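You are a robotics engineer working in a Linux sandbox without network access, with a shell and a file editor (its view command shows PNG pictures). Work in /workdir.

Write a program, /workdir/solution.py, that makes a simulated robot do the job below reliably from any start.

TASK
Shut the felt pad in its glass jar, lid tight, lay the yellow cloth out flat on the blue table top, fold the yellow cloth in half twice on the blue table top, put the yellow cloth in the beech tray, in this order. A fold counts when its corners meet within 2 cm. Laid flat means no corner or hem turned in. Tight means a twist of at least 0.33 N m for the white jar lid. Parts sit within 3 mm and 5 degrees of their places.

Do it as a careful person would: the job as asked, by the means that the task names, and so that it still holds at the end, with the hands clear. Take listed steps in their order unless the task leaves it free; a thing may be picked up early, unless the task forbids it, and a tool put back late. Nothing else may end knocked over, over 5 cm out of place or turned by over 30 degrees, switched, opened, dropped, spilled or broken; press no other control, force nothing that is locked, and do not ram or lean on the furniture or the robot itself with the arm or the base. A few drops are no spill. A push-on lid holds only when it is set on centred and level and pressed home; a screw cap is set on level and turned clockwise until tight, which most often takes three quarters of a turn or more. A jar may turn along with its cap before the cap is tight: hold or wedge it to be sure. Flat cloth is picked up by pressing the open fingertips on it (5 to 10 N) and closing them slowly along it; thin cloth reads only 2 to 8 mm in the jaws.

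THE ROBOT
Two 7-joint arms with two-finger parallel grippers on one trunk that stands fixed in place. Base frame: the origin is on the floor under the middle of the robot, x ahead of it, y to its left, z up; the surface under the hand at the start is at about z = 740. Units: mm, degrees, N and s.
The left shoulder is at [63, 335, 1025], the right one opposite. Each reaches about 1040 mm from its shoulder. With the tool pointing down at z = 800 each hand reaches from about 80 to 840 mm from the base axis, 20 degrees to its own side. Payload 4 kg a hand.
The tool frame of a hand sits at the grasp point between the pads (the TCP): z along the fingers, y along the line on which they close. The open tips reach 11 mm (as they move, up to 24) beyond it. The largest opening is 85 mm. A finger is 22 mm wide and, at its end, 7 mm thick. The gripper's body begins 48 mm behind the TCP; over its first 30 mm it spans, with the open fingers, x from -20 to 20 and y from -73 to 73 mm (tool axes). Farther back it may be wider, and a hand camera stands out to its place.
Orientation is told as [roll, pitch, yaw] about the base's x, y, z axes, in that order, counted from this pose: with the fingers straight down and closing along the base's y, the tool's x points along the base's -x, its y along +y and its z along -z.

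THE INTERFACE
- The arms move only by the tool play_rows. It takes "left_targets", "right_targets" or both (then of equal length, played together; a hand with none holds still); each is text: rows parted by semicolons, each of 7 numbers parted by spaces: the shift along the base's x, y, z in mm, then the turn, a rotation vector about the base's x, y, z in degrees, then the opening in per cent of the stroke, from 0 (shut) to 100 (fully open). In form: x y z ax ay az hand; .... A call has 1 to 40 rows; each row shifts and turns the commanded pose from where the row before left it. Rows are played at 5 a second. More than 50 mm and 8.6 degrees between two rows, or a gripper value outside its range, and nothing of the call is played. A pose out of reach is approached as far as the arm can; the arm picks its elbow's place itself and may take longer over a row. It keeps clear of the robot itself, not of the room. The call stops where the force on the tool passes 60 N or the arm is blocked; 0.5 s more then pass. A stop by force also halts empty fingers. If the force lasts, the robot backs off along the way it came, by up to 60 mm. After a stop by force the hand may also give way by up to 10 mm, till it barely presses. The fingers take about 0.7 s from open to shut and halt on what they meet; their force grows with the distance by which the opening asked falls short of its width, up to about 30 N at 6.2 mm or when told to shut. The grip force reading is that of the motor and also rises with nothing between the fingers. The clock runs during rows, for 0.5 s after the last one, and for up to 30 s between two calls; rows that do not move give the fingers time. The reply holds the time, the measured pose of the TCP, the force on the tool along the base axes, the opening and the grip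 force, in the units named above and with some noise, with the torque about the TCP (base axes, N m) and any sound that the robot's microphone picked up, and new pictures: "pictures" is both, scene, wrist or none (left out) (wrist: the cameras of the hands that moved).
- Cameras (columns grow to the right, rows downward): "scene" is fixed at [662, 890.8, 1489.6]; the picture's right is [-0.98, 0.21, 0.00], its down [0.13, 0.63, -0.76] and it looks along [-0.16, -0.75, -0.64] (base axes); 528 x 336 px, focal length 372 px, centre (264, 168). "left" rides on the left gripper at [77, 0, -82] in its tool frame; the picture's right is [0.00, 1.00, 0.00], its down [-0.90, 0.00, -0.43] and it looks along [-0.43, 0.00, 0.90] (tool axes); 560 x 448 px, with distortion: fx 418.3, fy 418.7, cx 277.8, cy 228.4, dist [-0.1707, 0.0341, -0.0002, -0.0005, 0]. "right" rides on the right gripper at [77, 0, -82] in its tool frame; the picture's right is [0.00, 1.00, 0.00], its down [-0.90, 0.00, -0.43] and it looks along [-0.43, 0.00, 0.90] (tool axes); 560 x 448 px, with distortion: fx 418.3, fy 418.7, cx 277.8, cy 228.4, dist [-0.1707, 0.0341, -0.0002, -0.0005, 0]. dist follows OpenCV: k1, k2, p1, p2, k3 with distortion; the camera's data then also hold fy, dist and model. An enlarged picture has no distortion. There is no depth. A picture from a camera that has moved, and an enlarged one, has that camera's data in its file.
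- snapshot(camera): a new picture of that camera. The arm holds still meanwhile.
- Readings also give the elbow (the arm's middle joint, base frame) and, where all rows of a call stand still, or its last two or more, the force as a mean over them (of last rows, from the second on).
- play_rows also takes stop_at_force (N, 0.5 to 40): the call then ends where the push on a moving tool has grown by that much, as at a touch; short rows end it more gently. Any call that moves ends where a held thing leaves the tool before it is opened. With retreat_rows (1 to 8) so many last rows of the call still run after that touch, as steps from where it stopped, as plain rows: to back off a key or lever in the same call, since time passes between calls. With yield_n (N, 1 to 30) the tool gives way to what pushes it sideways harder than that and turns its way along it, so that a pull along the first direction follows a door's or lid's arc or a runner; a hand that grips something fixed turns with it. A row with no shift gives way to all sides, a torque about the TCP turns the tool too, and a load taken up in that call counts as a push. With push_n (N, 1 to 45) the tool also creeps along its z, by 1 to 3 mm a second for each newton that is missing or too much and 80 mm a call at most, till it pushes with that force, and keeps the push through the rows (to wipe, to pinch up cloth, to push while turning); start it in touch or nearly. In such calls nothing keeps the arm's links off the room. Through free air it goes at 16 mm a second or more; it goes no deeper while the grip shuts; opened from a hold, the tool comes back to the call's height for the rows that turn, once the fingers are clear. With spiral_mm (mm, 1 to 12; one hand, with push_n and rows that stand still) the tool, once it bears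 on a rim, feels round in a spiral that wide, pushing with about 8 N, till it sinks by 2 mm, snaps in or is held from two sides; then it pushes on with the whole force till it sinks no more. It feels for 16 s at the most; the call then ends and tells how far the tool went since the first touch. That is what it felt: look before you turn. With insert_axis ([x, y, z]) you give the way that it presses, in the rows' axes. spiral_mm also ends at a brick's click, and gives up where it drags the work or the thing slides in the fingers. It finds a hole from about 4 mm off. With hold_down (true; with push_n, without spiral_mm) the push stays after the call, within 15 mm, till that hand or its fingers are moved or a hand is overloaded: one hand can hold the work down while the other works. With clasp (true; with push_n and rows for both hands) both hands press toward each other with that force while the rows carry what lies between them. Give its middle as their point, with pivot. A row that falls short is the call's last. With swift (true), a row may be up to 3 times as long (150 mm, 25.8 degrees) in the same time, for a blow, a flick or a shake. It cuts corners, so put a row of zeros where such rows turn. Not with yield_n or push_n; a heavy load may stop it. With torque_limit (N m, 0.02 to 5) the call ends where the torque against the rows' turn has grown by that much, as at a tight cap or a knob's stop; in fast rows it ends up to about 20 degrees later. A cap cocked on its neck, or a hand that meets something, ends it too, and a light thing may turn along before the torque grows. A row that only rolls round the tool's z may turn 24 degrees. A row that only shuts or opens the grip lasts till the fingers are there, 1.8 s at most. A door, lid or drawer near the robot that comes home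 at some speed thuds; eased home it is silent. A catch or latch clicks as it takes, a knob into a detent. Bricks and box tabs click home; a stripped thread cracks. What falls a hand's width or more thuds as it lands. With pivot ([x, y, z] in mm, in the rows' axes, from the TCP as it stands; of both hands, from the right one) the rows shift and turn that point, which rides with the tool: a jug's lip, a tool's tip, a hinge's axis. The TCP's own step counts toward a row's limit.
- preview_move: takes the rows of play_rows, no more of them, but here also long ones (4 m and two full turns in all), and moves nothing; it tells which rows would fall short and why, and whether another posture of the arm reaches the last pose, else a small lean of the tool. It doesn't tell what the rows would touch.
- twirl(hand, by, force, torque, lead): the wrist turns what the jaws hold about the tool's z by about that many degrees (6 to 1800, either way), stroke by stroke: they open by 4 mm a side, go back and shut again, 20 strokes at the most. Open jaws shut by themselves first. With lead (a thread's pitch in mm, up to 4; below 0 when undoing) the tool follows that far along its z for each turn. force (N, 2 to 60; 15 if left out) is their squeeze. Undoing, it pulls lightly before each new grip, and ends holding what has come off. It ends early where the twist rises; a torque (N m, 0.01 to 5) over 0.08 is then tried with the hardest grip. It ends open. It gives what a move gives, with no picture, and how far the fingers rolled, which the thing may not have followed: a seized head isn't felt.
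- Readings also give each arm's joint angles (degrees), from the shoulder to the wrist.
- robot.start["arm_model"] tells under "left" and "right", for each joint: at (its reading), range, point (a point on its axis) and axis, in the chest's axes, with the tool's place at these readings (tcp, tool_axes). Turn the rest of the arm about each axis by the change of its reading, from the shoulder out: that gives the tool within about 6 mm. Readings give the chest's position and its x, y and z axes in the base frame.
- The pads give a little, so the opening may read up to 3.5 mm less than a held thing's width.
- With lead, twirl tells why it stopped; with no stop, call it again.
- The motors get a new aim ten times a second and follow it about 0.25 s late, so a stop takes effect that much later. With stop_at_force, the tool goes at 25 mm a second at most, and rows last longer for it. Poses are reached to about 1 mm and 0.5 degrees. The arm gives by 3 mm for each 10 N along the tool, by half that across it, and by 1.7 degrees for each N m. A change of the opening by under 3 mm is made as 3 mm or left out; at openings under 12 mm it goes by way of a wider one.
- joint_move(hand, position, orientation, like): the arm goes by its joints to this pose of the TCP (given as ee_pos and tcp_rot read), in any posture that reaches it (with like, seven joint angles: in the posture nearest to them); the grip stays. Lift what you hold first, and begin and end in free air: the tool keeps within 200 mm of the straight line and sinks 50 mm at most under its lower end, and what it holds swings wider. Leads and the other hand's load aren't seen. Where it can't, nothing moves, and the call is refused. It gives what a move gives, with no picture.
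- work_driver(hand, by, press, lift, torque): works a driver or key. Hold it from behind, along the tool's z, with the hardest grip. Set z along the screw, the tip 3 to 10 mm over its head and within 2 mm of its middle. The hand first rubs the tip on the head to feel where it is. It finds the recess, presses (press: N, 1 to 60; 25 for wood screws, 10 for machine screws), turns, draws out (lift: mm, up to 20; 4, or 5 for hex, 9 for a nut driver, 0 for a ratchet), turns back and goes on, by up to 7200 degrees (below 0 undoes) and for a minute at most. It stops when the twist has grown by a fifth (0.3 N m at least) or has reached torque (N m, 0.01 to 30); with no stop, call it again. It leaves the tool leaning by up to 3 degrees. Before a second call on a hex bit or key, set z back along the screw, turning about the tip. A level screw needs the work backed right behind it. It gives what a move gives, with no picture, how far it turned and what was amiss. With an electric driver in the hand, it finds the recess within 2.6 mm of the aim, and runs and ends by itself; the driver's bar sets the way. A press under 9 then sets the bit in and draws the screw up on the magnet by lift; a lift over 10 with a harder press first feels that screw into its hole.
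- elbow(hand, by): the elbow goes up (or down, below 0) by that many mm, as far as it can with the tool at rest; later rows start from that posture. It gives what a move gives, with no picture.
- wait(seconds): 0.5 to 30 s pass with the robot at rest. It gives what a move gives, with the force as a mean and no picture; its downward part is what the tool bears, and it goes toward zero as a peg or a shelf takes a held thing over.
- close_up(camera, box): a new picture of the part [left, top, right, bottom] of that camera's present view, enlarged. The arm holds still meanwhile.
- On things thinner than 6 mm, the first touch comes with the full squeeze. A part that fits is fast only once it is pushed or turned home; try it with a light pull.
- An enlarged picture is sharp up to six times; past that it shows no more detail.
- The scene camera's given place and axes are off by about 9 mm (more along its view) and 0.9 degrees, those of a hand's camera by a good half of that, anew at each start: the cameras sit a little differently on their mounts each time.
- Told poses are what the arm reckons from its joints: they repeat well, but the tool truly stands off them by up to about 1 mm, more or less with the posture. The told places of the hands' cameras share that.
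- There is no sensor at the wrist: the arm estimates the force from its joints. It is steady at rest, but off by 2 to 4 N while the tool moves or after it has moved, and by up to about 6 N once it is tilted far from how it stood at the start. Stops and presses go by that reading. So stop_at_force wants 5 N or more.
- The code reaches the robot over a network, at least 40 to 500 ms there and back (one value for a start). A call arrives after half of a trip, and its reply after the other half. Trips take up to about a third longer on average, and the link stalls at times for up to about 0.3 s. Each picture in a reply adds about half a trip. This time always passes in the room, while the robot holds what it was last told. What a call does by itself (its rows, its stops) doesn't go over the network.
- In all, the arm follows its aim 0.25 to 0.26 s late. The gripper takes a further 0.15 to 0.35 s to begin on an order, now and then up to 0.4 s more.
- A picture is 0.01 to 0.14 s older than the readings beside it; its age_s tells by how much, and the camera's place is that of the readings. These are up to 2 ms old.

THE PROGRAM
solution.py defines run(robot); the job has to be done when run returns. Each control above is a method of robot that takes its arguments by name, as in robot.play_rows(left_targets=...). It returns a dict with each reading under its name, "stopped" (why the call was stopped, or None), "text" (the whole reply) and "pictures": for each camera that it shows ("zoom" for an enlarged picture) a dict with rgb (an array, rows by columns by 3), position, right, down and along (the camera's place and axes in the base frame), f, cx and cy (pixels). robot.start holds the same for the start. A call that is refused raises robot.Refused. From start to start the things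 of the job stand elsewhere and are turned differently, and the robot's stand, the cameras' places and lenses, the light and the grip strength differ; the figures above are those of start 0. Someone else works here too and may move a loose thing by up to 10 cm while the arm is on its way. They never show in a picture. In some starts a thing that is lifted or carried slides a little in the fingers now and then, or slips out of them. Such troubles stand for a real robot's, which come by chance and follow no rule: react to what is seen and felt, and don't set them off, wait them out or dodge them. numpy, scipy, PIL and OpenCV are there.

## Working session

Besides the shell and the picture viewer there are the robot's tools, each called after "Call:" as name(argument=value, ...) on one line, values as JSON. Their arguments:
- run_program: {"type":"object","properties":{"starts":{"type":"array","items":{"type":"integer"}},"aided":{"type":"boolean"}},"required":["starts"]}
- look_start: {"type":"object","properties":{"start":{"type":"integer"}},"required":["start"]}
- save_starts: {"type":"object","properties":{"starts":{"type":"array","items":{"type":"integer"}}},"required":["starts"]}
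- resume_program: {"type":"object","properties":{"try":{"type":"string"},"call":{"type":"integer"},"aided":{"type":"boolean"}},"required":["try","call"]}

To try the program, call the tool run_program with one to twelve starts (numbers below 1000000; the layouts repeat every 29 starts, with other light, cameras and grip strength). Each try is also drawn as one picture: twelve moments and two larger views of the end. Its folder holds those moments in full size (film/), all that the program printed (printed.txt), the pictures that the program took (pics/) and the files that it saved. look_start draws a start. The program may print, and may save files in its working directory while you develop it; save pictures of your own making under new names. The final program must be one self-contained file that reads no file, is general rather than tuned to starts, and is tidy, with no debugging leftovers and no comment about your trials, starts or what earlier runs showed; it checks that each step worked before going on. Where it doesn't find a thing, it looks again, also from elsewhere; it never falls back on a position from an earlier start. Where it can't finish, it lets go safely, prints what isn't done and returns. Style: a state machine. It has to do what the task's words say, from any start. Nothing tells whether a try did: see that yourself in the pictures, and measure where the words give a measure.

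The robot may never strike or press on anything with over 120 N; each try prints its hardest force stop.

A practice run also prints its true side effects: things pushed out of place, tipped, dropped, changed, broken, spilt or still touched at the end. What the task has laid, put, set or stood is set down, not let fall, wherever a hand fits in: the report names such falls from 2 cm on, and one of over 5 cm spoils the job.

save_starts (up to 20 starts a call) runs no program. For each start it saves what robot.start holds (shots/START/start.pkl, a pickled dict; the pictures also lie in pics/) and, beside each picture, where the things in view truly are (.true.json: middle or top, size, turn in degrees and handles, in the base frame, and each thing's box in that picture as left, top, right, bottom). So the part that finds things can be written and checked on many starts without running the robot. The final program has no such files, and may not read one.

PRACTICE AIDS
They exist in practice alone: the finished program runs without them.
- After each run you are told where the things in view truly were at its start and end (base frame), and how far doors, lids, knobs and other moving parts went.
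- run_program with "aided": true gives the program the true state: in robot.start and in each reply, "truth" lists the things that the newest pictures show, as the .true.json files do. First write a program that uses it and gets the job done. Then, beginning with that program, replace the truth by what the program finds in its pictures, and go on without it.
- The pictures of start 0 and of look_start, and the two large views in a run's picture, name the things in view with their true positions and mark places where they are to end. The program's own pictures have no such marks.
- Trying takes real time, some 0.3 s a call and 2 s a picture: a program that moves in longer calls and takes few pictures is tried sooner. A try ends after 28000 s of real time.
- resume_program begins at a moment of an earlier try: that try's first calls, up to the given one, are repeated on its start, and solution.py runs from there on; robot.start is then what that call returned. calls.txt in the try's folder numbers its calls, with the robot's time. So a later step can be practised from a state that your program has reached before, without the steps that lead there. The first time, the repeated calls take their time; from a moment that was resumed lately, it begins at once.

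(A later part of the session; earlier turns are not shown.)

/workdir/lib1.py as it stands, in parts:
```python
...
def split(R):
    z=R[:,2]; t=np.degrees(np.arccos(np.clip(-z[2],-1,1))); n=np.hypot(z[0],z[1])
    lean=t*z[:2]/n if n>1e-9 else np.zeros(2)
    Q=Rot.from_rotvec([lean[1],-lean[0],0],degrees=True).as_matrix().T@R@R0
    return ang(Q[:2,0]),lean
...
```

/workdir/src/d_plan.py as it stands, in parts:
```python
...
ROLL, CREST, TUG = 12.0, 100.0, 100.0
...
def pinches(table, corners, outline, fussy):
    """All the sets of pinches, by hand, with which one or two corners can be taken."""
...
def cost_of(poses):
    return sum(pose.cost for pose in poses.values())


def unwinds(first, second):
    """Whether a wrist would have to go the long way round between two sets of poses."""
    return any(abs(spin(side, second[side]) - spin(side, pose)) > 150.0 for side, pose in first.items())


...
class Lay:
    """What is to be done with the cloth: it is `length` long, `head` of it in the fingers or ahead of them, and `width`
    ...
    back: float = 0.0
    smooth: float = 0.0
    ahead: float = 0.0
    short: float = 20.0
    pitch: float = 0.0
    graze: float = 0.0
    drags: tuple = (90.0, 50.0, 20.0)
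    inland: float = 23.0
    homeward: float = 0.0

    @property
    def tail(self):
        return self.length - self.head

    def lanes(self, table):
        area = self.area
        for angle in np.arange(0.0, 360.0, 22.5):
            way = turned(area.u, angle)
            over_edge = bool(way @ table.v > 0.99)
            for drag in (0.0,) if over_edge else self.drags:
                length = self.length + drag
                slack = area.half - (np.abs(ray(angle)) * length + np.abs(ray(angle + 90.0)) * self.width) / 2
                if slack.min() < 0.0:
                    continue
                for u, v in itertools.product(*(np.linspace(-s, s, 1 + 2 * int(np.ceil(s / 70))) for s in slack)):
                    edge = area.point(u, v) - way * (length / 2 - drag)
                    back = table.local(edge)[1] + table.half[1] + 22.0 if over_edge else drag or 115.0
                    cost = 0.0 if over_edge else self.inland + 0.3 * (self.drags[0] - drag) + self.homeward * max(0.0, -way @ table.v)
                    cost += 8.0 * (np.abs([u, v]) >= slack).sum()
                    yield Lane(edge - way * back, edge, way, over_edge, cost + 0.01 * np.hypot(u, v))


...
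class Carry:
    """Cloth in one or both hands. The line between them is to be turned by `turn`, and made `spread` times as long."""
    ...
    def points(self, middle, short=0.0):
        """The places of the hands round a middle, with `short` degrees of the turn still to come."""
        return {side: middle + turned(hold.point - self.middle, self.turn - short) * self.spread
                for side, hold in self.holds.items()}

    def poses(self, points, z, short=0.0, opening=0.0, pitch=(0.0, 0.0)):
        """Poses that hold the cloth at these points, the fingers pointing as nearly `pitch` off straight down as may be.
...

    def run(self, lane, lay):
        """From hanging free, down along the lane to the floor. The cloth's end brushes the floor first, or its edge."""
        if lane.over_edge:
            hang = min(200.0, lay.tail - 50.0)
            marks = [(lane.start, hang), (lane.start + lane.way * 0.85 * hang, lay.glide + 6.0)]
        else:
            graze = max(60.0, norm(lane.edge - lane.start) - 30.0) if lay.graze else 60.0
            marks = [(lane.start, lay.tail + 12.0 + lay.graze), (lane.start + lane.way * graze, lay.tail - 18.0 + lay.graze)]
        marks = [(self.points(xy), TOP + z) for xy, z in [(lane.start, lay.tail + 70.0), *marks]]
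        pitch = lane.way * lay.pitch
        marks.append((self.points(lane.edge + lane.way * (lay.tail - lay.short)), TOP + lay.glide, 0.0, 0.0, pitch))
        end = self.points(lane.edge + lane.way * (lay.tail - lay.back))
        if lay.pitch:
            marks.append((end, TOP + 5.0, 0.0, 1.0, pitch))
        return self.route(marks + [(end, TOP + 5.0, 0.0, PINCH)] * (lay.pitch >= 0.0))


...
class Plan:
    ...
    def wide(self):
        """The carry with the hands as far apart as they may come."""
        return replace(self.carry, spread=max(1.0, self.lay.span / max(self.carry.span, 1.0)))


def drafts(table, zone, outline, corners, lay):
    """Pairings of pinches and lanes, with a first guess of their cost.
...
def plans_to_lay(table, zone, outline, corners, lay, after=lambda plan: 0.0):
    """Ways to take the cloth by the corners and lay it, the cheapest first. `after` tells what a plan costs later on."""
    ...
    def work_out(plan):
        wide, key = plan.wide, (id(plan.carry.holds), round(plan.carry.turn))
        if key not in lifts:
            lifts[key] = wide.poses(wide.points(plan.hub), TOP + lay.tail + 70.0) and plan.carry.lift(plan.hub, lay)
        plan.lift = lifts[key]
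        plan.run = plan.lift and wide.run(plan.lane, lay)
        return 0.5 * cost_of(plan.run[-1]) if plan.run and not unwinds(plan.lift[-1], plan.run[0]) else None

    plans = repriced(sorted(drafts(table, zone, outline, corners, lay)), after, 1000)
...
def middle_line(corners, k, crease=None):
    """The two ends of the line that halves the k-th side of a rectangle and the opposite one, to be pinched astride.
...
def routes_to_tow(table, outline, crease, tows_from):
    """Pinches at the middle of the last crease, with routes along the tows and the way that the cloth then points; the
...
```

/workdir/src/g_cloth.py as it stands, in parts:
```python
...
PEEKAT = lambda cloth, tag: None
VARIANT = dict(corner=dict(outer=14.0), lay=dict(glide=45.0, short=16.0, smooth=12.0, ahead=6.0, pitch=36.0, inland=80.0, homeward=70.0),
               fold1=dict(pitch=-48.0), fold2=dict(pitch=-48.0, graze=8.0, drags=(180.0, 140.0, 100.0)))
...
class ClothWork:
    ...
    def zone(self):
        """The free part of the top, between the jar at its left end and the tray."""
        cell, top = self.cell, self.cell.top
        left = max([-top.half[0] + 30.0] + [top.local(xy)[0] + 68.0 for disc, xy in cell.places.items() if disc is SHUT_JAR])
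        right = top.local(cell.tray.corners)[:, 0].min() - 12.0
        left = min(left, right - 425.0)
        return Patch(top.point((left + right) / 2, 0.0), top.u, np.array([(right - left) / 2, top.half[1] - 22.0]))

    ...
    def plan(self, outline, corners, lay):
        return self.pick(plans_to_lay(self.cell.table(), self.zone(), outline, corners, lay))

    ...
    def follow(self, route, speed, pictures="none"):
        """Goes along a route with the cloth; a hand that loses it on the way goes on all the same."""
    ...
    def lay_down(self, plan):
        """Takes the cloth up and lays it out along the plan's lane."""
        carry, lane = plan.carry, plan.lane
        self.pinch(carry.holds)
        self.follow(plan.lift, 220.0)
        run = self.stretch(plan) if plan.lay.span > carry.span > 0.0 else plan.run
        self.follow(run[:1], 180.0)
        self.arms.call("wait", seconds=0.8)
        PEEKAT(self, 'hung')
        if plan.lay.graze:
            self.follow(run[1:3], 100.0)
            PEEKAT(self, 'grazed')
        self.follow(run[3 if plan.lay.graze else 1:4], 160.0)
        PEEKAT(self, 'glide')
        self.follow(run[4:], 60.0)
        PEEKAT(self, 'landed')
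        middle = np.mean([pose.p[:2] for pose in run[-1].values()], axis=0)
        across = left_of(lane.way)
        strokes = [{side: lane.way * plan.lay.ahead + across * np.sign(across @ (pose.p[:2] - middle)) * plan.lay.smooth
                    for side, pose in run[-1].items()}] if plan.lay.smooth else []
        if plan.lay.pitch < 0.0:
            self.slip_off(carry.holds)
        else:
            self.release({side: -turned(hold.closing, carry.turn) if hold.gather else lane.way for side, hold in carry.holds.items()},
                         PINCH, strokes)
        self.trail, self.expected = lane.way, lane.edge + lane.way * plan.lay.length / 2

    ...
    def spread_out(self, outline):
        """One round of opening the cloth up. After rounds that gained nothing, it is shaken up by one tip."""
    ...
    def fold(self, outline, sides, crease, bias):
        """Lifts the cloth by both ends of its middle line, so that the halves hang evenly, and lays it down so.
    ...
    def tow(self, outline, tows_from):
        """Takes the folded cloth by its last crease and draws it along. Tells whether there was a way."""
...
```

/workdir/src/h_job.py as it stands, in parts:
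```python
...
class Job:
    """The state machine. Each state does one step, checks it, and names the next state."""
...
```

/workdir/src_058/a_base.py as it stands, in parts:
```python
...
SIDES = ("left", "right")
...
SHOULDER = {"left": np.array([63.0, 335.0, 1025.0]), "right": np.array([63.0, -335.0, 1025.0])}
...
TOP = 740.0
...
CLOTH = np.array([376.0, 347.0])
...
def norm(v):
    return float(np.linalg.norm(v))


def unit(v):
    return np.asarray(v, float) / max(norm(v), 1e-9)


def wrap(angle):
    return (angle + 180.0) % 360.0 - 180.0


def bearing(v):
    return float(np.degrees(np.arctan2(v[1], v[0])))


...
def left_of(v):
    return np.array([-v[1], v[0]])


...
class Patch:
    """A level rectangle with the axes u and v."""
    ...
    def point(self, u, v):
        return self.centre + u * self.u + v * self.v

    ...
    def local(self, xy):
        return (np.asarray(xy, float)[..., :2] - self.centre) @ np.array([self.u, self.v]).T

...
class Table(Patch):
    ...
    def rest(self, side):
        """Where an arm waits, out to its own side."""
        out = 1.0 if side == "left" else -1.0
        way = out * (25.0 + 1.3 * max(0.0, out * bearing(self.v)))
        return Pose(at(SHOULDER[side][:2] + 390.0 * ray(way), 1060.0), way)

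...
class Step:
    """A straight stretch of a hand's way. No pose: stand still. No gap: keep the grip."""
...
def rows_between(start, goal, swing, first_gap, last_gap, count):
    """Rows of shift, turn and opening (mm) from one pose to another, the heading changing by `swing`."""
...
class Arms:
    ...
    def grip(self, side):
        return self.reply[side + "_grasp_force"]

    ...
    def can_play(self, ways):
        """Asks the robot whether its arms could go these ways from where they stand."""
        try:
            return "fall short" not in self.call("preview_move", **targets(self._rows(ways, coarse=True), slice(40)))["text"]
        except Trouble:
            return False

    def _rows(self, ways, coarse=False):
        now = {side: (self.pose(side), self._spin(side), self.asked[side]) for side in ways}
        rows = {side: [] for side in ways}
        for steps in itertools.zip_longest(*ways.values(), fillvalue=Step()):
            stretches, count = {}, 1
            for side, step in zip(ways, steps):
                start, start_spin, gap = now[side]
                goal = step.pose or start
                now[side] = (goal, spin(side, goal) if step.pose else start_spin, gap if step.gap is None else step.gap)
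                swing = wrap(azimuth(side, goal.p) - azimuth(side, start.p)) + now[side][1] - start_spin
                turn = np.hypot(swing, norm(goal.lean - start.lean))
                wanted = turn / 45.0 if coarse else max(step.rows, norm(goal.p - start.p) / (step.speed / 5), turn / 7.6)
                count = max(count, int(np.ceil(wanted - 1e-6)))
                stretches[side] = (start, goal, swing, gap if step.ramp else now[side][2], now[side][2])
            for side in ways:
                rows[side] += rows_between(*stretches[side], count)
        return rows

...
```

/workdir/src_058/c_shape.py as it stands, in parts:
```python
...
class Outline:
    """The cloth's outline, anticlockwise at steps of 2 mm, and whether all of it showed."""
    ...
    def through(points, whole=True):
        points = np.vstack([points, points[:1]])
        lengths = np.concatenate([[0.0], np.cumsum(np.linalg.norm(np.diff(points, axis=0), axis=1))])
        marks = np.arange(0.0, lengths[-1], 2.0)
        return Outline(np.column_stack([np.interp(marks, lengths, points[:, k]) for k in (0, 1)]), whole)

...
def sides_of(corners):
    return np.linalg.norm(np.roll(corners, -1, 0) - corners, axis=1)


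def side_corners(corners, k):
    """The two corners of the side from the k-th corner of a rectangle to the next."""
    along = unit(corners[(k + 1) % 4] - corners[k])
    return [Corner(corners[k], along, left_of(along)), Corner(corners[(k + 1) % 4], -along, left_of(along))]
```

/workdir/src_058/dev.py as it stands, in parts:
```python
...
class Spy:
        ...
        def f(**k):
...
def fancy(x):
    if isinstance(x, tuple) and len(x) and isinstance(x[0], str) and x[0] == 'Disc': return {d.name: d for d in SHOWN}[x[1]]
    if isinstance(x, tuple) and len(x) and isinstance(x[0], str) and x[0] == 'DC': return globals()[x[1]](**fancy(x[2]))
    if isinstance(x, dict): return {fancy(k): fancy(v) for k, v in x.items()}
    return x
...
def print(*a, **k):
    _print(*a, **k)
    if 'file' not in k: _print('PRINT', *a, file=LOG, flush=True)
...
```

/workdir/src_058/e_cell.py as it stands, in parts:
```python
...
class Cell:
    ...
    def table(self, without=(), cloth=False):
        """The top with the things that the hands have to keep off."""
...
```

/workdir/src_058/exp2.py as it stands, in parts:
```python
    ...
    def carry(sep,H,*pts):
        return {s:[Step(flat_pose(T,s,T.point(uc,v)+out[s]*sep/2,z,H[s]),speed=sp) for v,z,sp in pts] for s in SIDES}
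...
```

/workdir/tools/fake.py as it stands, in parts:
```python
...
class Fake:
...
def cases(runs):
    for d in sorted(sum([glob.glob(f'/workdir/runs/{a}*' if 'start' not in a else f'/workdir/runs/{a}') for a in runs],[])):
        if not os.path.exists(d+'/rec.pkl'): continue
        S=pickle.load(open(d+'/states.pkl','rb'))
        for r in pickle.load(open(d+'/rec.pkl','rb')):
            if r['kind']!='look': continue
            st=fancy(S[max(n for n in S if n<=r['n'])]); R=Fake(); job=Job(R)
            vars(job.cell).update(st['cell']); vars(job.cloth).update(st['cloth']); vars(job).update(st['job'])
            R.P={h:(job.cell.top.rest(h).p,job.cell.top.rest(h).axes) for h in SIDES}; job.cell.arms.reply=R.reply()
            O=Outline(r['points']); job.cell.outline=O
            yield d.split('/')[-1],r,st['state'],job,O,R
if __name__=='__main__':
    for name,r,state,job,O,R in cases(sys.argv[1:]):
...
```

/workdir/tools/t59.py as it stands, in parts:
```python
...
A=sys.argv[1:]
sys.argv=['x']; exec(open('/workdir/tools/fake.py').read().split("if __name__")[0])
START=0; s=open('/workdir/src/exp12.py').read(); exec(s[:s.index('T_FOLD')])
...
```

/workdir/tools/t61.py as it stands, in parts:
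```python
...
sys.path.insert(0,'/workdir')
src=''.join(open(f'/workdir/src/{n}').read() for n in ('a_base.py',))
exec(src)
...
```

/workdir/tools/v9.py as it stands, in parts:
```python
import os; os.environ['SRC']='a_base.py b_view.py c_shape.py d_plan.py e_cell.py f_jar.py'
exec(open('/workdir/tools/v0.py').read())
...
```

```bash
cd /workdir && cat > tools/pipe.py <<'E'
# ideal kinematic run-through per layout
import sys,glob,pickle,os
A=sys.argv[1:]
sys.argv=['x']; exec(open('/workdir/tools/fake.py').read().split("if __name__")[0])
class Fake2(Fake):
    def reply(s):
        r=Fake.reply(s)
        for h in SIDES: r[h+'_grasp_force']=30.
        return r
def rect(c,u,a,b): return Outline.through(Patch(np.array(c),np.array(u),np.array([a,b])/2).corners)
def layouts():
    have={}
    for d in sorted(glob.glob('/workdir/runs/0[2-9]*')):
        if not os.path.exists(d+'/states.pkl'): continue
        S=pickle.load(open(d+'/states.pkl','rb')); s=int(d.split('start')[1])
        v=[v for v in S.values() if v['state']=='flatten']
        if v: have[s%29]=v[0]
    return have
def make(st):
    st=fancy(st); R=Fake2(); job=Job(R)
    vars(job.cell).update(st['cell']); vars(job).update(st['job'])
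    R.P={h:(job.cell.top.rest(h).p,job.cell.top.rest(h).axes) for h in SIDES}; job.cell.arms.reply=R.reply()
    return job
def one(k,st,flip):
    job=make(st); c=job.cloth; T=job.cell.top; Z=c.zone(); P=[]; f=c.lay_down; c.lay_down=lambda p:(P.append(p),f(p)); out=[f'{k:2d} z{2*Z.half[0]:.0f}']
    dims=CLOTH[::-1] if flip else CLOTH
    O=rect(Z.point(0,-15),T.u,*dims); c.trail=T.v; t=time.time()
    def tell(): p=P[-1]; out.append(f"[{p.carry.span:.0f} t{p.carry.turn:.0f} w{wrap(bearing(p.lane.way)-bearing(T.u)):.0f} c{p.cost:.0f} @{T.local(p.lane.edge).astype(int)}]"); return p
    try:
        # far hem tucked: needs two lays
        O=rect(Z.point(0,-28),T.u,dims[0],dims[1]-26)
        for i in range(4):
            job.cell.outline=O; c.spread_out(O); p=tell()
            w=CLOTH.sum()-p.lay.length
            if p.lane.over_edge: O=rect(p.lane.edge+p.lane.way*p.lay.length/2,left_of(p.lane.way),w,p.lay.length); break
            O=rect(p.lane.edge+p.lane.way*(p.lay.length/2+13),left_of(p.lane.way),w,p.lay.length-26)
        out.append('F1')
        if not c.fold(O,(0,1),None,bias=3.): return out+['NOFOLD1']
        p=tell(); O=rect(p.lane.edge+p.lane.way*p.lay.length/2,left_of(p.lane.way),p.lay.width,p.lay.length)
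        if not c.fold(O,(0,),c.crease,bias=2.): return out+['NOFOLD2']
        p=tell(); out.append('tilt '+str([int(norm(h.lean)) for h in p.carry.holds.values()])); O=rect(p.lane.edge+p.lane.way*p.lay.length/2,left_of(p.lane.way),p.lay.width,p.lay.length)
        direct=len(routes_to_tow(job.cell.table(),O,c.crease,partial(tows,T,job.cell.tray)))
        out.append(f'direct {direct}')
        if c.tow(O,tugs): O=Outline(O.points+p.lane.way*TUG)
        else: out.append('notug')
        out.append('stow' if c.tow(O,partial(tows,T,job.cell.tray)) else 'NOSTOW')
    except Trouble as e: out.append('TROUBLE '+str(e))
    return out+[f'{time.time()-t:.0f}s']
if __name__=='__main__':
    L=layouts()
    from multiprocessing import Pool
    with Pool(2) as pool:
        for o in pool.starmap(one,[(k,L[k],k%2) for k in sorted(L) if not A or str(k) in A]): print(' '.join(o))
E
OMP_NUM_THREADS=1 python tools/pipe.py
```

```text
 0 z539 [358 t-90 w-180 c135 @[47  0]] [355 t-91 w90 c75 @[ -91 -173]] F1 [354 t-0 w90 c62 @[ -90 -150]] [146 t-0 w0 c122 @[-178 -126]] tilt [0, 40] direct 12 stow 12s
 1 z543 [329 t-90 w-180 c149 @[22  0]] [326 t-91 w90 c88 @[-120 -214]] F1 [325 t-0 w90 c75 @[ -71 -154]] [160 t0 w0 c97 @[-164  -60]] tilt [40, 0] direct 12 stow 12s
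 2 z522 [358 t-90 w-180 c160 @[  3 -21]] [355 t-91 w90 c108 @[ -89 -210]] F1 [354 t-0 w90 c79 @[-125 -210]] [146 t0 w0 c115 @[-206  -61]] tilt [40, 0] direct 4 stow 13s
 3 z559 [329 t90 w0 c163 @[-259  -25]] [326 t91 w90 c115 @[-161 -214]] F1 [325 t-0 w90 c83 @[-116 -214]] [160 t22 w22 c176 @[-153  -59]] tilt [0, 40] direct 8 stow 19s
 4 z545 [347 t-90 w-180 c165 @[  0 -25]] [358 t-90 w90 c101 @[ -85 -214]] F1 [325 t-90 w90 c128 @[-127 -214]] [160 t22 w22 c163 @[-161  -58]] tilt [40, 0] direct 4 stow 10s
 5 z526 [329 t-90 w-180 c137 @[41  0]] [326 t-91 w90 c82 @[ -94 -188]] F1 [325 t-0 w90 c64 @[ -86 -153]] [160 t0 w0 c152 @[-171   59]] tilt [0, 40] direct 16 stow 13s
 6 z541 [358 t-90 w-180 c145 @[1 0]] [356 t-90 w90 c77 @[-126 -219]] F1 [354 t-0 w90 c75 @[-126 -153]] [146 t0 w0 c92 @[-174  -66]] tilt [40, 0] direct 4 stow 12s
 7 z469 [329 t-90 w-180 c109 @[-21   0]] [326 t-91 w90 c68 @[-164 -187]] F1 [325 t0 w90 c57 @[-164 -153]] [160 t22 w22 c160 @[-233   -6]] tilt [0, 40] direct 12 stow 12s
 8 z434 [358 t-90 w-180 c159 @[-22   0]] [358 t-90 w90 c141 @[-171 -206]] F1 [354 t-0 w90 c71 @[-171 -206]] [146 t45 w45 c217 @[-202  -74]] tilt [0, 40] direct 12 stow 9s
 9 z520 [329 t-90 w-180 c126 @[37  0]] [325 t-91 w90 c69 @[ -97 -187]] F1 [325 t-0 w90 c57 @[ -89 -152]] [160 t22 w22 c144 @[-190    1]] tilt [0, 40] direct 15 stow 14s
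10 z445 [355 t-89 w-180 c245 @[-20   0]] [299 t-89 w-180 c250 @[ -6 -19]] [328 t-89 w-180 c249 @[ -6 -19]] [328 t-89 w-180 c249 @[ -6 -19]] F1 NOFOLD1
11 z504 [326 t90 w0 c169 @[-282  -26]] [307 t-1 w0 c173 @[-282  -26]] [307 t-1 w0 c173 @[-282  -26]] [307 t-1 w0 c173 @[-282  -26]] F1 [325 t-90 w90 c120 @[-178 -215]] [147 t-0 w0 c124 @[-211 -127]] tilt [40, 0] direct 4 stow 16s
12 z539 [358 t-90 w-180 c162 @[ -3 -28]] [347 t-90 w90 c190 @[-172 -217]] F1 [354 t0 w90 c79 @[-131 -217]] [146 t0 w0 c119 @[-178 -130]] tilt [40, 16] direct 8 stow 13s
13 z451 [329 t-90 w-180 c158 @[ -1 -24]] [325 t-91 w90 c95 @[-164 -213]] F1 [325 t-0 w90 c71 @[-164 -213]] [160 t45 w45 c175 @[-162    2]] tilt [0, 40] direct 4 stow 13s
14 z544 [358 t-90 w-180 c169 @[  1 -24]] [347 t0 w-180 c197 @[  1 -24]] [347 t0 w-180 c197 @[  1 -24]] [347 t0 w-180 c197 @[  1 -24]] F1 [299 t0 w90 c95 @[ -71 -213]] [160 t0 w0 c140 @[-168  -59]] tilt [0, 40] direct 8 stow 24s
15 z512 [325 t-89 w-180 c222 @[3 0]] [328 t-89 w-180 c231 @[3 0]] [328 t-89 w-180 c231 @[3 0]] [328 t-89 w-180 c231 @[3 0]] F1 NOFOLD1
16 z487 [355 t-89 w-180 c226 @[-21   0]] [328 t2 w-180 c235 @[-21 -20]] [328 t2 w-180 c222 @[-21 -20]] [328 t2 w-180 c222 @[-21 -20]] F1 NOFOLD1
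17 z464 [329 t-90 w-180 c165 @[ -6 -25]] [308 t1 w-180 c212 @[ -6 -25]] [308 t1 w-180 c212 @[ -6 -25]] [308 t1 w-180 c212 @[ -6 -25]] F1 [328 t0 w90 c74 @[-169 -214]] [146 t0 w0 c128 @[-261 -127]] tilt [0, 40] direct 12 stow 26s
18 z456 [358 t-90 w-180 c169 @[-37 -23]] [347 t0 w-180 c195 @[-37 -23]] [347 t0 w-180 c195 @[-37 -23]] [347 t0 w-180 c195 @[-37 -23]] F1 [299 t-0 w90 c99 @[-165 -212]] [160 t0 w0 c159 @[-254 -118]] tilt [0, 40] direct 12 stow 16s
19 z452 [329 t-90 w-180 c120 @[-5  0]] [327 t-90 w90 c57 @[-168 -188]] F1 [325 t-0 w90 c57 @[-168 -152]] [160 t0 w-180 c180 @[-82   0]] tilt [0, 40] direct 0 stow 11s
20 z545 [358 t-90 w-180 c111 @[2 0]] [356 t-90 w90 c49 @[-125 -173]] F1 [354 t0 w90 c57 @[-125 -149]] [146 t0 w0 c116 @[-173   63]] tilt [0, 40] direct 12 stow 11s
21 z531 [329 t-90 w-180 c111 @[0 0]] [327 t-90 w90 c51 @[-143 -188]] F1 [354 t90 w90 c49 @[-143 -152]] [146 t22 w22 c121 @[-209   -1]] tilt [0, 40] direct 12 stow 10s
22 z435 [328 t88 w0 c252 @[-323  -22]] [358 t0 w0 c190 @[-323  -22]] [358 t0 w0 c190 @[-323  -22]] [358 t0 w0 c190 @[-323  -22]] F1 [354 t-90 w90 c179 @[-175 -211]] [132 t0 w0 c154 @[-293 -131]] tilt [40, 0] direct 4 stow 14s
23 z450 [329 t-90 w-180 c159 @[-5  0]] [326 t-91 w90 c104 @[-168 -212]] F1 [325 t0 w90 c70 @[-168 -212]] [160 t22 w22 c173 @[-228   -6]] tilt [0, 40] direct 14 stow 14s
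24 z429 [355 t-89 w-180 c233 @[-25   0]] [328 t2 w-180 c232 @[-25 -20]] [328 t2 w-180 c228 @[-25 -20]] [328 t2 w-180 c228 @[-25 -20]] F1 NOFOLD1
25 z467 [328 t-90 w-180 c133 @[-19 -26]] [325 t-91 w90 c96 @[-162 -188]] F1 [325 t0 w90 c66 @[-162 -154]] [160 t45 w45 c180 @[-160    2]] tilt [0, 40] direct 4 stow 9s
26 z527 [358 t-90 w-180 c147 @[-3  0]] [355 t-91 w90 c83 @[ -94 -212]] F1 [354 t-0 w90 c75 @[-131 -149]] [146 t23 w22 c175 @[-193  -44]] tilt [0, 40] direct 8 stow 12s
27 z575 [328 t-90 w-180 c128 @[32  0]] [325 t-91 w90 c71 @[ -61 -188]] F1 [325 t0 w90 c60 @[ -53 -154]] [160 t0 w0 c92 @[-162  -60]] tilt [40, 0] direct 12 stow 11s
```

```bash
cd /workdir && cat > tools/t62.py <<'E'
import sys
B=sys.argv[1:]; sys.argv=['x']
exec(open('/workdir/tools/pipe.py').read().split("if __name__=='__main__':\n    L=")[0])
L=layouts()
def mat(k):
    job=make(L[k]); c=job.cloth; T=job.cell.top; Z=c.zone(); table=job.cell.table()
    out=[f'layout {k} top {T.centre} v {bearing(T.v):.0f} zone u {T.local(Z.centre)[0]-Z.half[0]:.0f}..{T.local(Z.centre)[0]+Z.half[0]:.0f}']
    O=rect(Z.point(0,-15),T.u,376,347); cs=O.corners()
    for e in range(4):
        corners=[replace(x,outer=14.) for x in side_corners(cs,e)]
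        name=round(wrap(bearing(-corners[0].inward)-bearing(T.u)))
        ln=723-norm(corners[0].point-corners[1].point)
        H=pinches(table,corners,O,1.0)
        row=f'  edge at {name:4d}: holds '+str([(round(cost_of(h)),round(norm(h['left'].point-h['right'].point))) for h in H])
        for w in (90,45,0,-45,-90,-135,180,135):
            lay=Lay(Z,ln,390.,73.,span=378.,**VARIANT['lay']); lanes=[l for l in lay.lanes(table) if abs(wrap(bearing(l.way)-bearing(T.u)-w))<1]
            if not lanes: continue
            lay.lanes=lambda t,lanes=lanes: lanes
            p=next(plans_to_lay(table,Z,O,corners,lay),None)
            row+=f' w{w}:'+(f'{p.cost-p.lane.cost:.0f}' if p else '-')
        out.append(row)
    return '\n'.join(out)
from multiprocessing import Pool
with Pool(2) as pool:
    for o in pool.map(mat,[int(b) for b in B]): print(o)
E
OMP_NUM_THREADS=1 python tools/t62.py 10 15 16 24 11 22 4 14 17 18 12
```

```text
layout 10 top [558.  498.7] v 45 zone u -392..53
  edge at   90: holds [] w90:- w0:- w-90:- w180:-
  edge at -180: holds [] w90:- w0:- w-90:- w180:-
  edge at  -90: holds [(50, 355), (50, 355), (50, 355), (50, 355)] w90:- w0:- w-90:- w180:153
  edge at    0: holds [(16, 329), (20, 329), (16, 329), (20, 329)] w90:- w0:77 w-90:- w180:-
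layout 15 top [589.3 468.9] v 45 zone u -396..116
  edge at   90: holds [] w90:- w0:- w-90:- w180:-
  edge at -180: holds [(77, 299), (77, 299), (92, 288), (92, 288)] w90:- w0:- w-90:- w180:144
  edge at  -90: holds [(50, 355), (50, 355), (50, 355), (50, 355), (71, 328), (71, 328), (71, 328), (71, 328)] w90:- w0:143 w-90:- w180:143
  edge at    0: holds [(12, 329), (20, 329), (12, 329), (20, 329)] w90:- w0:73 w-90:- w180:-
layout 16 top [594.9 468.8] v 45 zone u -394..93
  edge at   90: holds [] w90:- w0:- w-90:- w180:-
  edge at  180: holds [(78, 299), (78, 299), (89, 288), (89, 288)] w90:- w0:- w-90:- w180:146
  edge at  -90: holds [(50, 355), (50, 355), (50, 355), (50, 355), (74, 328), (74, 328), (74, 328), (74, 328)] w90:- w0:156 w-90:- w180:146
  edge at    0: holds [(12, 329), (20, 329), (12, 329), (20, 329)] w90:- w0:75 w-90:- w180:-
layout 24 top [621.4 433.6] v 45 zone u -389..40
  edge at   90: holds [] w90:- w0:- w-90:- w180:-
  edge at  180: holds [(62, 308), (77, 299), (77, 296), (92, 288)] w90:- w0:- w-90:- w180:126
  edge at  -90: holds [(51, 355), (51, 355), (51, 355), (51, 355), (69, 328), (69, 328), (69, 328), (69, 328)] w90:- w0:147 w-90:- w180:141
  edge at    0: holds [(12, 329), (20, 329), (11, 329), (19, 329)] w90:- w0:70 w-90:- w180:-
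layout 11 top [ 433.3 -553.2] v -46 zone u -391..113
  edge at   90: holds [] w90:- w0:- w-90:- w180:-
  edge at  180: holds [(12, 329), (24, 329), (4, 329), (16, 329)] w90:- w0:- w-90:- w180:41
  edge at  -90: holds [(42, 355), (42, 355), (40, 356), (40, 356), (43, 347), (43, 347), (48, 347), (48, 347)] w90:- w0:102 w-90:- w180:95
  edge at    0: holds [(39, 318), (39, 318), (35, 318), (35, 318)] w90:- w0:78 w-90:- w180:-
layout 22 top [ 574.9 -557.8] v -46 zone u -393..42
  edge at   90: holds [] w90:- w0:- w-90:- w180:-
  edge at -180: holds [(38, 329), (44, 329), (38, 329), (44, 329)] w90:- w0:- w-90:- w180:114
  edge at  -90: holds [(66, 328), (66, 328), (66, 328), (66, 328), (69, 328), (69, 328), (69, 328), (69, 328)] w90:- w0:155 w-90:- w180:162
  edge at    0: holds [(20, 329), (24, 329), (20, 329), (24, 329)] w90:- w0:102 w-90:- w180:-
layout 4 top [ 501.  -486.4] v -45 zone u -400..145
  edge at   90: holds [] w90:- w0:- w-90:- w180:-
  edge at -180: holds [(12, 329), (31, 327), (12, 329), (31, 327)] w90:- w0:- w-90:- w180:52
  edge at  -90: holds [(38, 347), (38, 347), (38, 347), (38, 347), (36, 347), (36, 347), (36, 347), (36, 347)] w90:- w0:89 w-90:- w180:87
  edge at    0: holds [(12, 329), (16, 329), (12, 329), (16, 329)] w90:- w0:46 w-90:- w180:-
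layout 14 top [707.6   4.6] v -0 zone u -399..144
  edge at   90: holds [(102, 315), (102, 315), (95, 325), (95, 325)] w90:121 w0:204 w-90:- w180:203
  edge at -180: holds [(36, 329), (36, 329), (36, 329), (36, 329)] w90:172 w0:- w-90:96 w180:118
  edge at  -90: holds [(0, 358), (0, 358), (0, 358), (0, 358), (81, 328), (81, 328), (81, 328), (81, 328)] w90:- w0:89 w-90:40 w180:82
  edge at    0: holds [(36, 329), (36, 329), (36, 329), (36, 329), (36, 329), (36, 329), (36, 329), (36, 329)] w90:92 w0:118 w-90:96 w180:-
layout 17 top [648.5  16.4] v -0 zone u -402..62
  edge at   90: holds [(42, 347), (42, 347), (38, 347), (38, 347)] w90:57 w0:105 w-90:- w180:143
  edge at -180: holds [(47, 318), (47, 318), (58, 307), (58, 307)] w90:174 w0:- w-90:98 w180:113
  edge at  -90: holds [(0, 358), (0, 358), (0, 358), (0, 358), (73, 328), (73, 328), (73, 328), (73, 328)] w90:- w0:79 w-90:32 w180:69
  edge at    0: holds [(28, 329), (28, 329), (28, 329), (28, 329), (20, 329), (20, 329), (20, 329), (20, 329)] w90:52 w0:71 w-90:78 w180:-
layout 18 top [705.3 -43.7] v 0 zone u -394..62
  edge at   90: holds [(99, 315), (99, 315), (90, 325), (90, 325)] w90:117 w0:199 w-90:- w180:208
  edge at -180: holds [(32, 329), (32, 329), (32, 329), (32, 329)] w90:168 w0:- w-90:89 w180:110
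  edge at  -90: holds [(0, 358), (0, 358), (0, 358), (0, 358), (81, 328), (81, 328), (81, 328), (81, 328)] w90:- w0:87 w-90:40 w180:82
  edge at    0: holds [(33, 329), (33, 329), (33, 329), (33, 329), (36, 329), (36, 329), (36, 329), (36, 329)] w90:93 w0:115 w-90:90 w180:-
layout 12 top [705.1 -32.2] v 0 zone u -401..138
  edge at   90: holds [(103, 315), (103, 315), (91, 325), (91, 325)] w90:114 w0:189 w-90:- w180:197
  edge at  180: holds [(28, 329), (28, 329), (32, 329), (32, 329)] w90:160 w0:- w-90:85 w180:98
  edge at  -90: holds [(0, 358), (0, 358), (0, 358), (0, 358), (70, 337), (70, 337), (70, 337), (70, 337)] w90:- w0:84 w-90:39 w180:80
  edge at    0: holds [(28, 329), (28, 329), (28, 329), (28, 329), (40, 329), (40, 329), (40, 329), (40, 329)] w90:92 w0:111 w-90:85 w180:-
```

```bash
cd /workdir && cat > tools/t63.py <<'E'
import sys
B=sys.argv[1:]; sys.argv=['x']
exec(open('/workdir/tools/pipe.py').read().split("if __name__=='__main__':\n    L=")[0])
L=layouts()
def mat(k):
    job=make(L[k]); c=job.cloth; T=job.cell.top; Z=c.zone(); table=job.cell.table()
    out=[f'layout {k} shoulders {[T.local(SHOULDER[s]).astype(int).tolist() for s in SIDES]} half {T.half} zone u {T.local(Z.centre)[0]-Z.half[0]:.0f}..{T.local(Z.centre)[0]+Z.half[0]:.0f}']
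    for dims in ((376,347),(347,376)):
      O=rect(Z.point(0,-15),T.u,*dims); cs=O.corners()
      for e in range(4):
        corners=[replace(x,outer=14.) for x in side_corners(cs,e)]
        name=round(wrap(bearing(-corners[0].inward)-bearing(T.u)))
        if name==-90: continue
        ln=723-norm(corners[0].point-corners[1].point)
        lay=Lay(Z,ln,390.,73.,span=378.,**VARIANT['lay']); lanes=[l for l in lay.lanes(table) if l.over_edge]
        best=None
        for holds in pinches(table,corners,O,1.0):
            pts=[h.point for h in holds.values()]; body=left_of(unit(pts[1]-pts[0])); body*=np.sign(body@(O.middle-pts[0]))
            for lane in lanes:
                turn=wrap(bearing(-lane.way)-bearing(body)); car=Carry(table,holds,turn); car.spread=378/car.span
                s=''
                for dv,z,op in ((None,lay.tail+70,0),(None,200,0),(-60,200,0),(-80,51,0),(-40,45,0),(0,45,0),(40,45,0),('e',5,1),('e',5,50)):
                    xy=lane.start if dv is None else lane.edge+lane.way*lay.tail if dv=='e' else T.point(T.local(lane.edge)[0],dv)
                    p=car.poses(car.points(xy),TOP+z,0.,op,lane.way*36*(z<50)); s+='+' if p else '.'
                if best is None or s.count('+')>best[0].count('+'): best=(s,T.local(lane.edge).astype(int),round(turn),round(cost_of(holds)))
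        out.append(f'  {dims} edge {name}: {best}')
    return '\n'.join(out)
from multiprocessing import Pool
with Pool(2) as pool:
    for o in pool.map(mat,[int(b) for b in B]): print(o)
E
OMP_NUM_THREADS=1 python tools/t63.py 10 15 16 24 11 22 4
```

```text
layout 10 shoulders [[-231, -467], [245, -938]] half [499.  230.8] zone u -392..53
  (376, 347) edge 90: None
  (376, 347) edge -180: None
  (376, 347) edge 0: ('+++++++..', array([-196, -208]), 90, 16)
  (347, 376) edge 0: ('+++++++..', array([-196, -208]), 90, 16)
  (347, 376) edge 90: None
  (347, 376) edge -180: None
layout 15 shoulders [[-277, -466], [195, -940]] half [503.2 233.9] zone u -396..116
  (376, 347) edge 90: None
  (376, 347) edge -180: ('+++++....', array([ -78, -211]), -88, 77)
  (376, 347) edge 0: ('+++++++..', array([-200, -211]), 90, 12)
  (347, 376) edge 0: ('+++++++..', array([-200, -211]), 90, 12)
  (347, 376) edge 90: None
  (347, 376) edge -180: ('+++++....', array([ -78, -211]), -88, 81)
layout 16 shoulders [[-283, -469], [188, -945]] half [501.1 232. ] zone u -394..93
  (376, 347) edge 90: None
  (376, 347) edge 180: ('++++.....', array([-101, -209]), -88, 78)
  (376, 347) edge 0: ('+++++++..', array([-198, -209]), 90, 12)
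  (347, 376) edge 0: ('+++++++..', array([-198, -209]), 90, 12)
  (347, 376) edge 90: None
  (347, 376) edge -180: ('++++.....', array([-101, -209]), -88, 81)
layout 24 shoulders [[-324, -464], [149, -938]] half [495.9 231.3] zone u -389..40
  (376, 347) edge 90: None
  (376, 347) edge 180: ('++++.....', array([-174, -209]), -88, 77)
  (376, 347) edge 0: ('+++++++..', array([-193, -209]), 90, 12)
  (347, 376) edge 0: ('+++++++..', array([-193, -209]), 90, 12)
  (347, 376) edge 90: None
  (347, 376) edge -180: ('++++.....', array([-174, -209]), -88, 78)
layout 11 shoulders [[-352, -895], [113, -414]] half [498.6 237.1] zone u -391..113
  (376, 347) edge 90: None
  (376, 347) edge 180: ('+++++++..', array([-196, -215]), -90, 12)
  (376, 347) edge 0: ('+++++++..', array([-196, -215]), 90, 39)
  (347, 376) edge 180: ('+++++++++', array([-196, -215]), -90, 12)
  (347, 376) edge 0: ('+++++++..', array([-196, -215]), 90, 39)
  (347, 376) edge 90: None
layout 22 shoulders [[-259, -995], [209, -517]] half [500.4 233.7] zone u -393..42
  (376, 347) edge 90: None
  (376, 347) edge -180: ('++++++...', array([-198, -211]), -90, 38)
  (376, 347) edge 0: ('+++++....', array([-198, -211]), 90, 20)
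  (347, 376) edge -180: ('++++++...', array([-198, -211]), -90, 38)
  (347, 376) edge 0: ('+++++....', array([-198, -211]), 90, 20)
  (347, 376) edge 90: None
layout 4 shoulders [[-267, -891], [204, -415]] half [507.7 236.3] zone u -400..145
  (376, 347) edge 90: None
  (376, 347) edge -180: ('+++++++..', array([-205, -214]), -90, 12)
  (376, 347) edge 0: ('+++++++..', array([-205, -214]), 90, 12)
  (347, 376) edge -180: ('+++++++++', array([-205, -214]), -90, 14)
  (347, 376) edge 0: ('+++++++..', array([-205, -214]), 90, 12)
  (347, 376) edge 90: None
```

```bash
cd /workdir && python - <<'E'
import sys
sys.path.insert(0,'/workdir/tools'); from ed import *
sub('d_plan.py','''    def run(self, lane, lay):
''','''    def iron(self, hub, lane, lay):
        """From hanging free over the hub, a detour that draws the cloth's end over the front edge, to open tucks."""
        table, height = self.table, TOP + lay.tail + 70.0
        short = wrap(bearing(lane.way) - bearing(table.v))
        for aside, reach in itertools.product((0.0, -60.0, 60.0), (250.0, 200.0)):
            front = table.point(table.local(lay.area.centre)[0] + aside, -table.half[1] - 22.0)
            over = front + table.v * reach
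            marks = [(hub, height, 0.0), ((hub + front) / 2, height, 0.5), (front, height, 1.0), (front, TOP + 200.0, 1.0),
                     (over, TOP + 90.0, 1.0), (over, TOP + 220.0, 1.0), ((over + hub) / 2, height, 1.0), (hub, height, 0.5), (hub, height, 0.0)]
            route = self.route((self.points(xy, short * part), z, short * part) for xy, z, part in marks)
            if route:
                return route
        return []

    def run(self, lane, lay):
''')
sub('d_plan.py',"    homeward: float = 0.0\n","    homeward: float = 0.0\n    iron: bool = False\n")
sub('g_cloth.py','''        self.follow(run[:1], 180.0)
''','''        if plan.lay.iron and not lane.over_edge:
            detour = carry.iron(plan.hub, lane, plan.lay)
            if detour and self.arms.can_play({side: [Step(poses[side]) for poses in detour] for side in SIDES}):
                self.follow(detour, 160.0)
                PEEKAT(self, 'ironed')
        self.follow(run[:1], 180.0)
''')
sub('g_cloth.py',"inland=80.0, homeward=70.0)","inland=80.0, homeward=70.0, iron=True)")
# favour lanes that end near both arms: the next lay starts from there
sub('d_plan.py',"""                    cost += 8.0 * (np.abs([u, v]) >= slack).sum()
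""","""                    cost += 8.0 * (np.abs([u, v]) >= slack).sum()
                    cost += 0.1 * self.homeward * (not over_edge) * (norm(edge + way * self.length) - norm(edge)) / 100.0 * 3.0 * (abs(way @ table.u) > 0.99)
""")
E
tools/b.sh dev.py; OMP_NUM_THREADS=1 python tools/pipe.py 10 11 12 14 15 16 17 18 22 24 4 0
```

```text
2195 solution.py
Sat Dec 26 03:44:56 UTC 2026multiprocessing.pool.RemoteTraceback: 
"""
Traceback (most recent call last):
  File "/workdir/tools/pipe.py", line 33, in one
    job.cell.outline=O; c.spread_out(O); p=tell()
                        ~~~~~~~~~~~~^^^
  File "<string>", line 1851, in spread_out
  File "/workdir/tools/pipe.py", line 25, in <lambda>
    job=make(st); c=job.cloth; T=job.cell.top; Z=c.zone(); P=[]; f=c.lay_down; c.lay_down=lambda p:(P.append(p),f(p)); out=[f'{k:2d} z{2*Z.half[0]:.0f}']
                                                                                                                ~^^^
  File "<string>", line 1788, in lay_down
  File "<string>", line 1726, in follow
  File "<string>", line 358, in play
  File "<string>", line 345, in call
  File "<string>", line 20, in play_rows
AssertionError: [ 8.5 16.6 -0.8  6.7  4.7 -2.8  0. ]
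"""

The above exception was the direct cause of the following exception:

Traceback (most recent call last):
  File "/workdir/tools/pipe.py", line 53, in <module>
    for o in pool.starmap(one,[(k,L[k],k%2) for k in sorted(L) if not A or str(k) in A]): print(' '.join(o))
             ~~~~~~~~~~~~^^^^^^^^^^^^^^^^^^^^^^^^^^^^^^^^^^^^^^^^^^^^^^^^^^^^^^^^^^^^^^^
AssertionError: [ 8.5 16.6 -0.8  6.7  4.7 -2.8  0. ]
```

```bash
cd /workdir && python - <<'E'
import sys
sys.path.insert(0,'/workdir/tools'); from ed import *
sub('a_base.py',"turn = np.hypot(swing, norm(goal.lean - start.lean))","turn = 6.0 * max(norm(row[3:6]) for row in rows_between(start, goal, swing, gap, gap, 6))")
sub('d_plan.py',"""                    cost += 0.1 * self.homeward * (not over_edge) * (norm(edge + way * self.length) - norm(edge)) / 100.0 * 3.0 * (abs(way @ table.u) > 0.99)
""","""                    cost += 0.2 * self.homeward * (1.0 - way @ table.u) * (not over_edge)
""")
s=open('/workdir/tools/pipe.py').read()
s=s.replace("def tell(): p=P[-1]; out.append(f\"[","I=[]; g=Carry.iron\n    def spy(*a): r=g(*a); I.append(len(r)); return r\n    Carry.iron=spy\n    def tell(): p=P[-1]; out.append(f\"[{'I%d '%I.pop() if I else ''}")
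s=s.replace("if p.lane.over_edge: O=","if p.lane.over_edge or i and abs(p.carry.turn)<10: O=")
s=s.replace("    return out+[f'{time","    Carry.iron=g\n    return out+[f'{time")
open('/workdir/tools/pipe.py','w').write(s)
E
tools/b.sh dev.py; OMP_NUM_THREADS=1 python tools/pipe.py 10 11 12 14 15 16 17 18 22 24 4 0
```

```text
2195 solution.py
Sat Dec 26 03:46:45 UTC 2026
 0 z539 [I0 358 t90 w0 c150 @[-209  -24]] [358 t90 w90 c37 @[ -91 -173]] F1 [354 t-0 w90 c62 @[ -90 -150]] [146 t-0 w0 c122 @[-178 -126]] tilt [0, 40] direct 12 stow 12s
 4 z545 [I0 347 t90 w0 c169 @[-256    0]] [I0 358 t0 w0 c139 @[-256  -25]] F1 [354 t-90 w90 c115 @[ -85 -214]] [146 t22 w22 c171 @[-193  -44]] tilt [40, 0] direct 4 stow 11s
10 z445 [I0 355 t-89 w-180 c273 @[-20   0]] [I9 357 t0 w0 c172 @[-297  -19]] F1 NOFOLD1
11 z504 [I9 326 t90 w0 c169 @[-282  -26]] [I9 307 t-1 w0 c173 @[-282  -26]] F1 [325 t-90 w90 c134 @[-178 -215]] [160 t-0 w0 c125 @[-211 -121]] tilt [40, 0] direct 4 stow 12s
12 z539 [I0 358 t90 w0 c180 @[-209  -28]] [356 t90 w90 c102 @[ -91 -217]] F1 [354 t-0 w90 c79 @[-131 -217]] [146 t0 w0 c119 @[-178 -130]] tilt [40, 16] direct 8 stow 14s
14 z544 [I0 358 t90 w0 c196 @[-246  -24]] [358 t90 w90 c92 @[ -85 -213]] F1 [354 t0 w90 c84 @[-127 -213]] [146 t0 w0 c142 @[-175  -63]] tilt [0, 40] direct 12 stow 15s
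15 z512 [I9 307 t89 w0 c220 @[-282  -22]] [I9 328 t-0 w0 c151 @[-282  -22]] F1 [325 t90 w90 c161 @[ -98 -211]] [160 t23 w22 c192 @[-193  -56]] tilt [0, 40] direct 8 stow 15s
16 z487 [I0 328 t88 w0 c234 @[-278  -20]] [I9 358 t0 w0 c157 @[-278  -20]] F1 [354 t90 w90 c159 @[-150 -209]] [146 t0 w0 c174 @[-243    0]] tilt [0, 40] direct 8 stow 13s
17 z464 [I9 329 t-90 w-180 c193 @[ -6 -25]] [321 t-0 w90 c59 @[-169 -214]] F1 [325 t0 w90 c75 @[-169 -214]] [160 t0 w0 c128 @[-261 -120]] tilt [0, 40] direct 12 stow 21s
18 z456 [I9 358 t-90 w-180 c197 @[-37 -23]] [I9 347 t0 w-180 c223 @[-37 -23]] F1 [325 t-0 w90 c93 @[-165 -212]] [160 t-0 w0 c161 @[-254 -118]] tilt [0, 40] direct 12 stow 18s
22 z435 [I0 328 t88 w0 c252 @[-323  -22]] [I0 358 t0 w0 c190 @[-323  -22]] F1 [354 t-90 w90 c181 @[-175 -211]] [146 t0 w0 c153 @[-293 -124]] tilt [40, 0] direct 4 stow 13s
24 z429 [I0 328 t88 w0 c237 @[-322  -20]] [I9 358 t0 w0 c164 @[-322  -20]] F1 [354 t90 w90 c158 @[-174 -209]] [146 t0 w0 c188 @[-288    0]] tilt [0, 40] direct 8 stow 13s
```

```bash
cd /workdir && python - <<'E'
import sys
sys.path.insert(0,'/workdir/tools'); from ed import *
sub('d_plan.py',"""                    cost += 0.2 * self.homeward * (1.0 - way @ table.u) * (not over_edge)
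""","""                    cost += self.homeward * abs((edge + way * self.length)[1]) / 700.0 * (not over_edge)
""")
sub('d_plan.py',"""            lifts[key] = wide.poses(wide.points(plan.hub), TOP + lay.tail + 70.0) and plan.carry.lift(plan.hub, lay)
        plan.lift = lifts[key]
        plan.run = plan.lift and wide.run(plan.lane, lay)
        return 0.5 * cost_of(plan.run[-1]) if plan.run and not unwinds(plan.lift[-1], plan.run[0]) else None
""","""            lift = wide.poses(wide.points(plan.hub), TOP + lay.tail + 70.0) and plan.carry.lift(plan.hub, lay)
            lifts[key] = lift, 50.0 * bool(lift and lay.iron and not plan.lane.over_edge and not wide.iron(plan.hub, plan.lane, lay))
        plan.lift, unironed = lifts[key]
        plan.run = plan.lift and wide.run(plan.lane, lay)
        return 0.5 * cost_of(plan.run[-1]) + unironed if plan.run and not unwinds(plan.lift[-1], plan.run[0]) else None
""")
E
tools/b.sh dev.py; cat > tools/t64.py <<'E'
import sys
B=sys.argv[1:]; sys.argv=['x']
exec(open('/workdir/tools/pipe.py').read().split("if __name__=='__main__':\n    L=")[0])
L=layouts()
for k in map(int,B):
    job=make(L[k]); c=job.cloth; T=job.cell.top; Z=c.zone(); table=job.cell.table()
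    O=rect(T.point(-297+347/2,-19),T.u,347,376); cs=O.corners(); lengths=sides_of(cs)
    for kk in (0,1):
        corners=middle_line(cs,kk); H=pinches(table,corners,O,1.0)
        print(kk,[T.local(x.point).astype(int) for x in corners],[round(cost_of(h)) for h in H])
        lay=Lay(Z,lengths[kk]/2,lengths[kk-1],head=25,**VARIANT['fold1'])
        D=sorted(drafts(table,Z,O,corners,lay)); print(len(D))
        import collections; C=collections.Counter()
        for p in D[:400]:
            lift=p.carry.lift(p.hub,lay); run=p.carry.run(p.lane,lay)
            C[(round(wrap(bearing(p.lane.way)-bearing(T.u))),round(p.carry.turn),bool(lift),bool(run),bool(lift and run and not unwinds(lift[-1],run[0])))]+=1
        print(C)
E
OMP_NUM_THREADS=1 python tools/t64.py 10
```

```text
2196 solution.py
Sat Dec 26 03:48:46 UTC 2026
0 [array([ 50, -18]), array([-297,  -19])] []
0
Counter()
1 [array([-123,  169]), array([-123, -207])] []
0
Counter()
```

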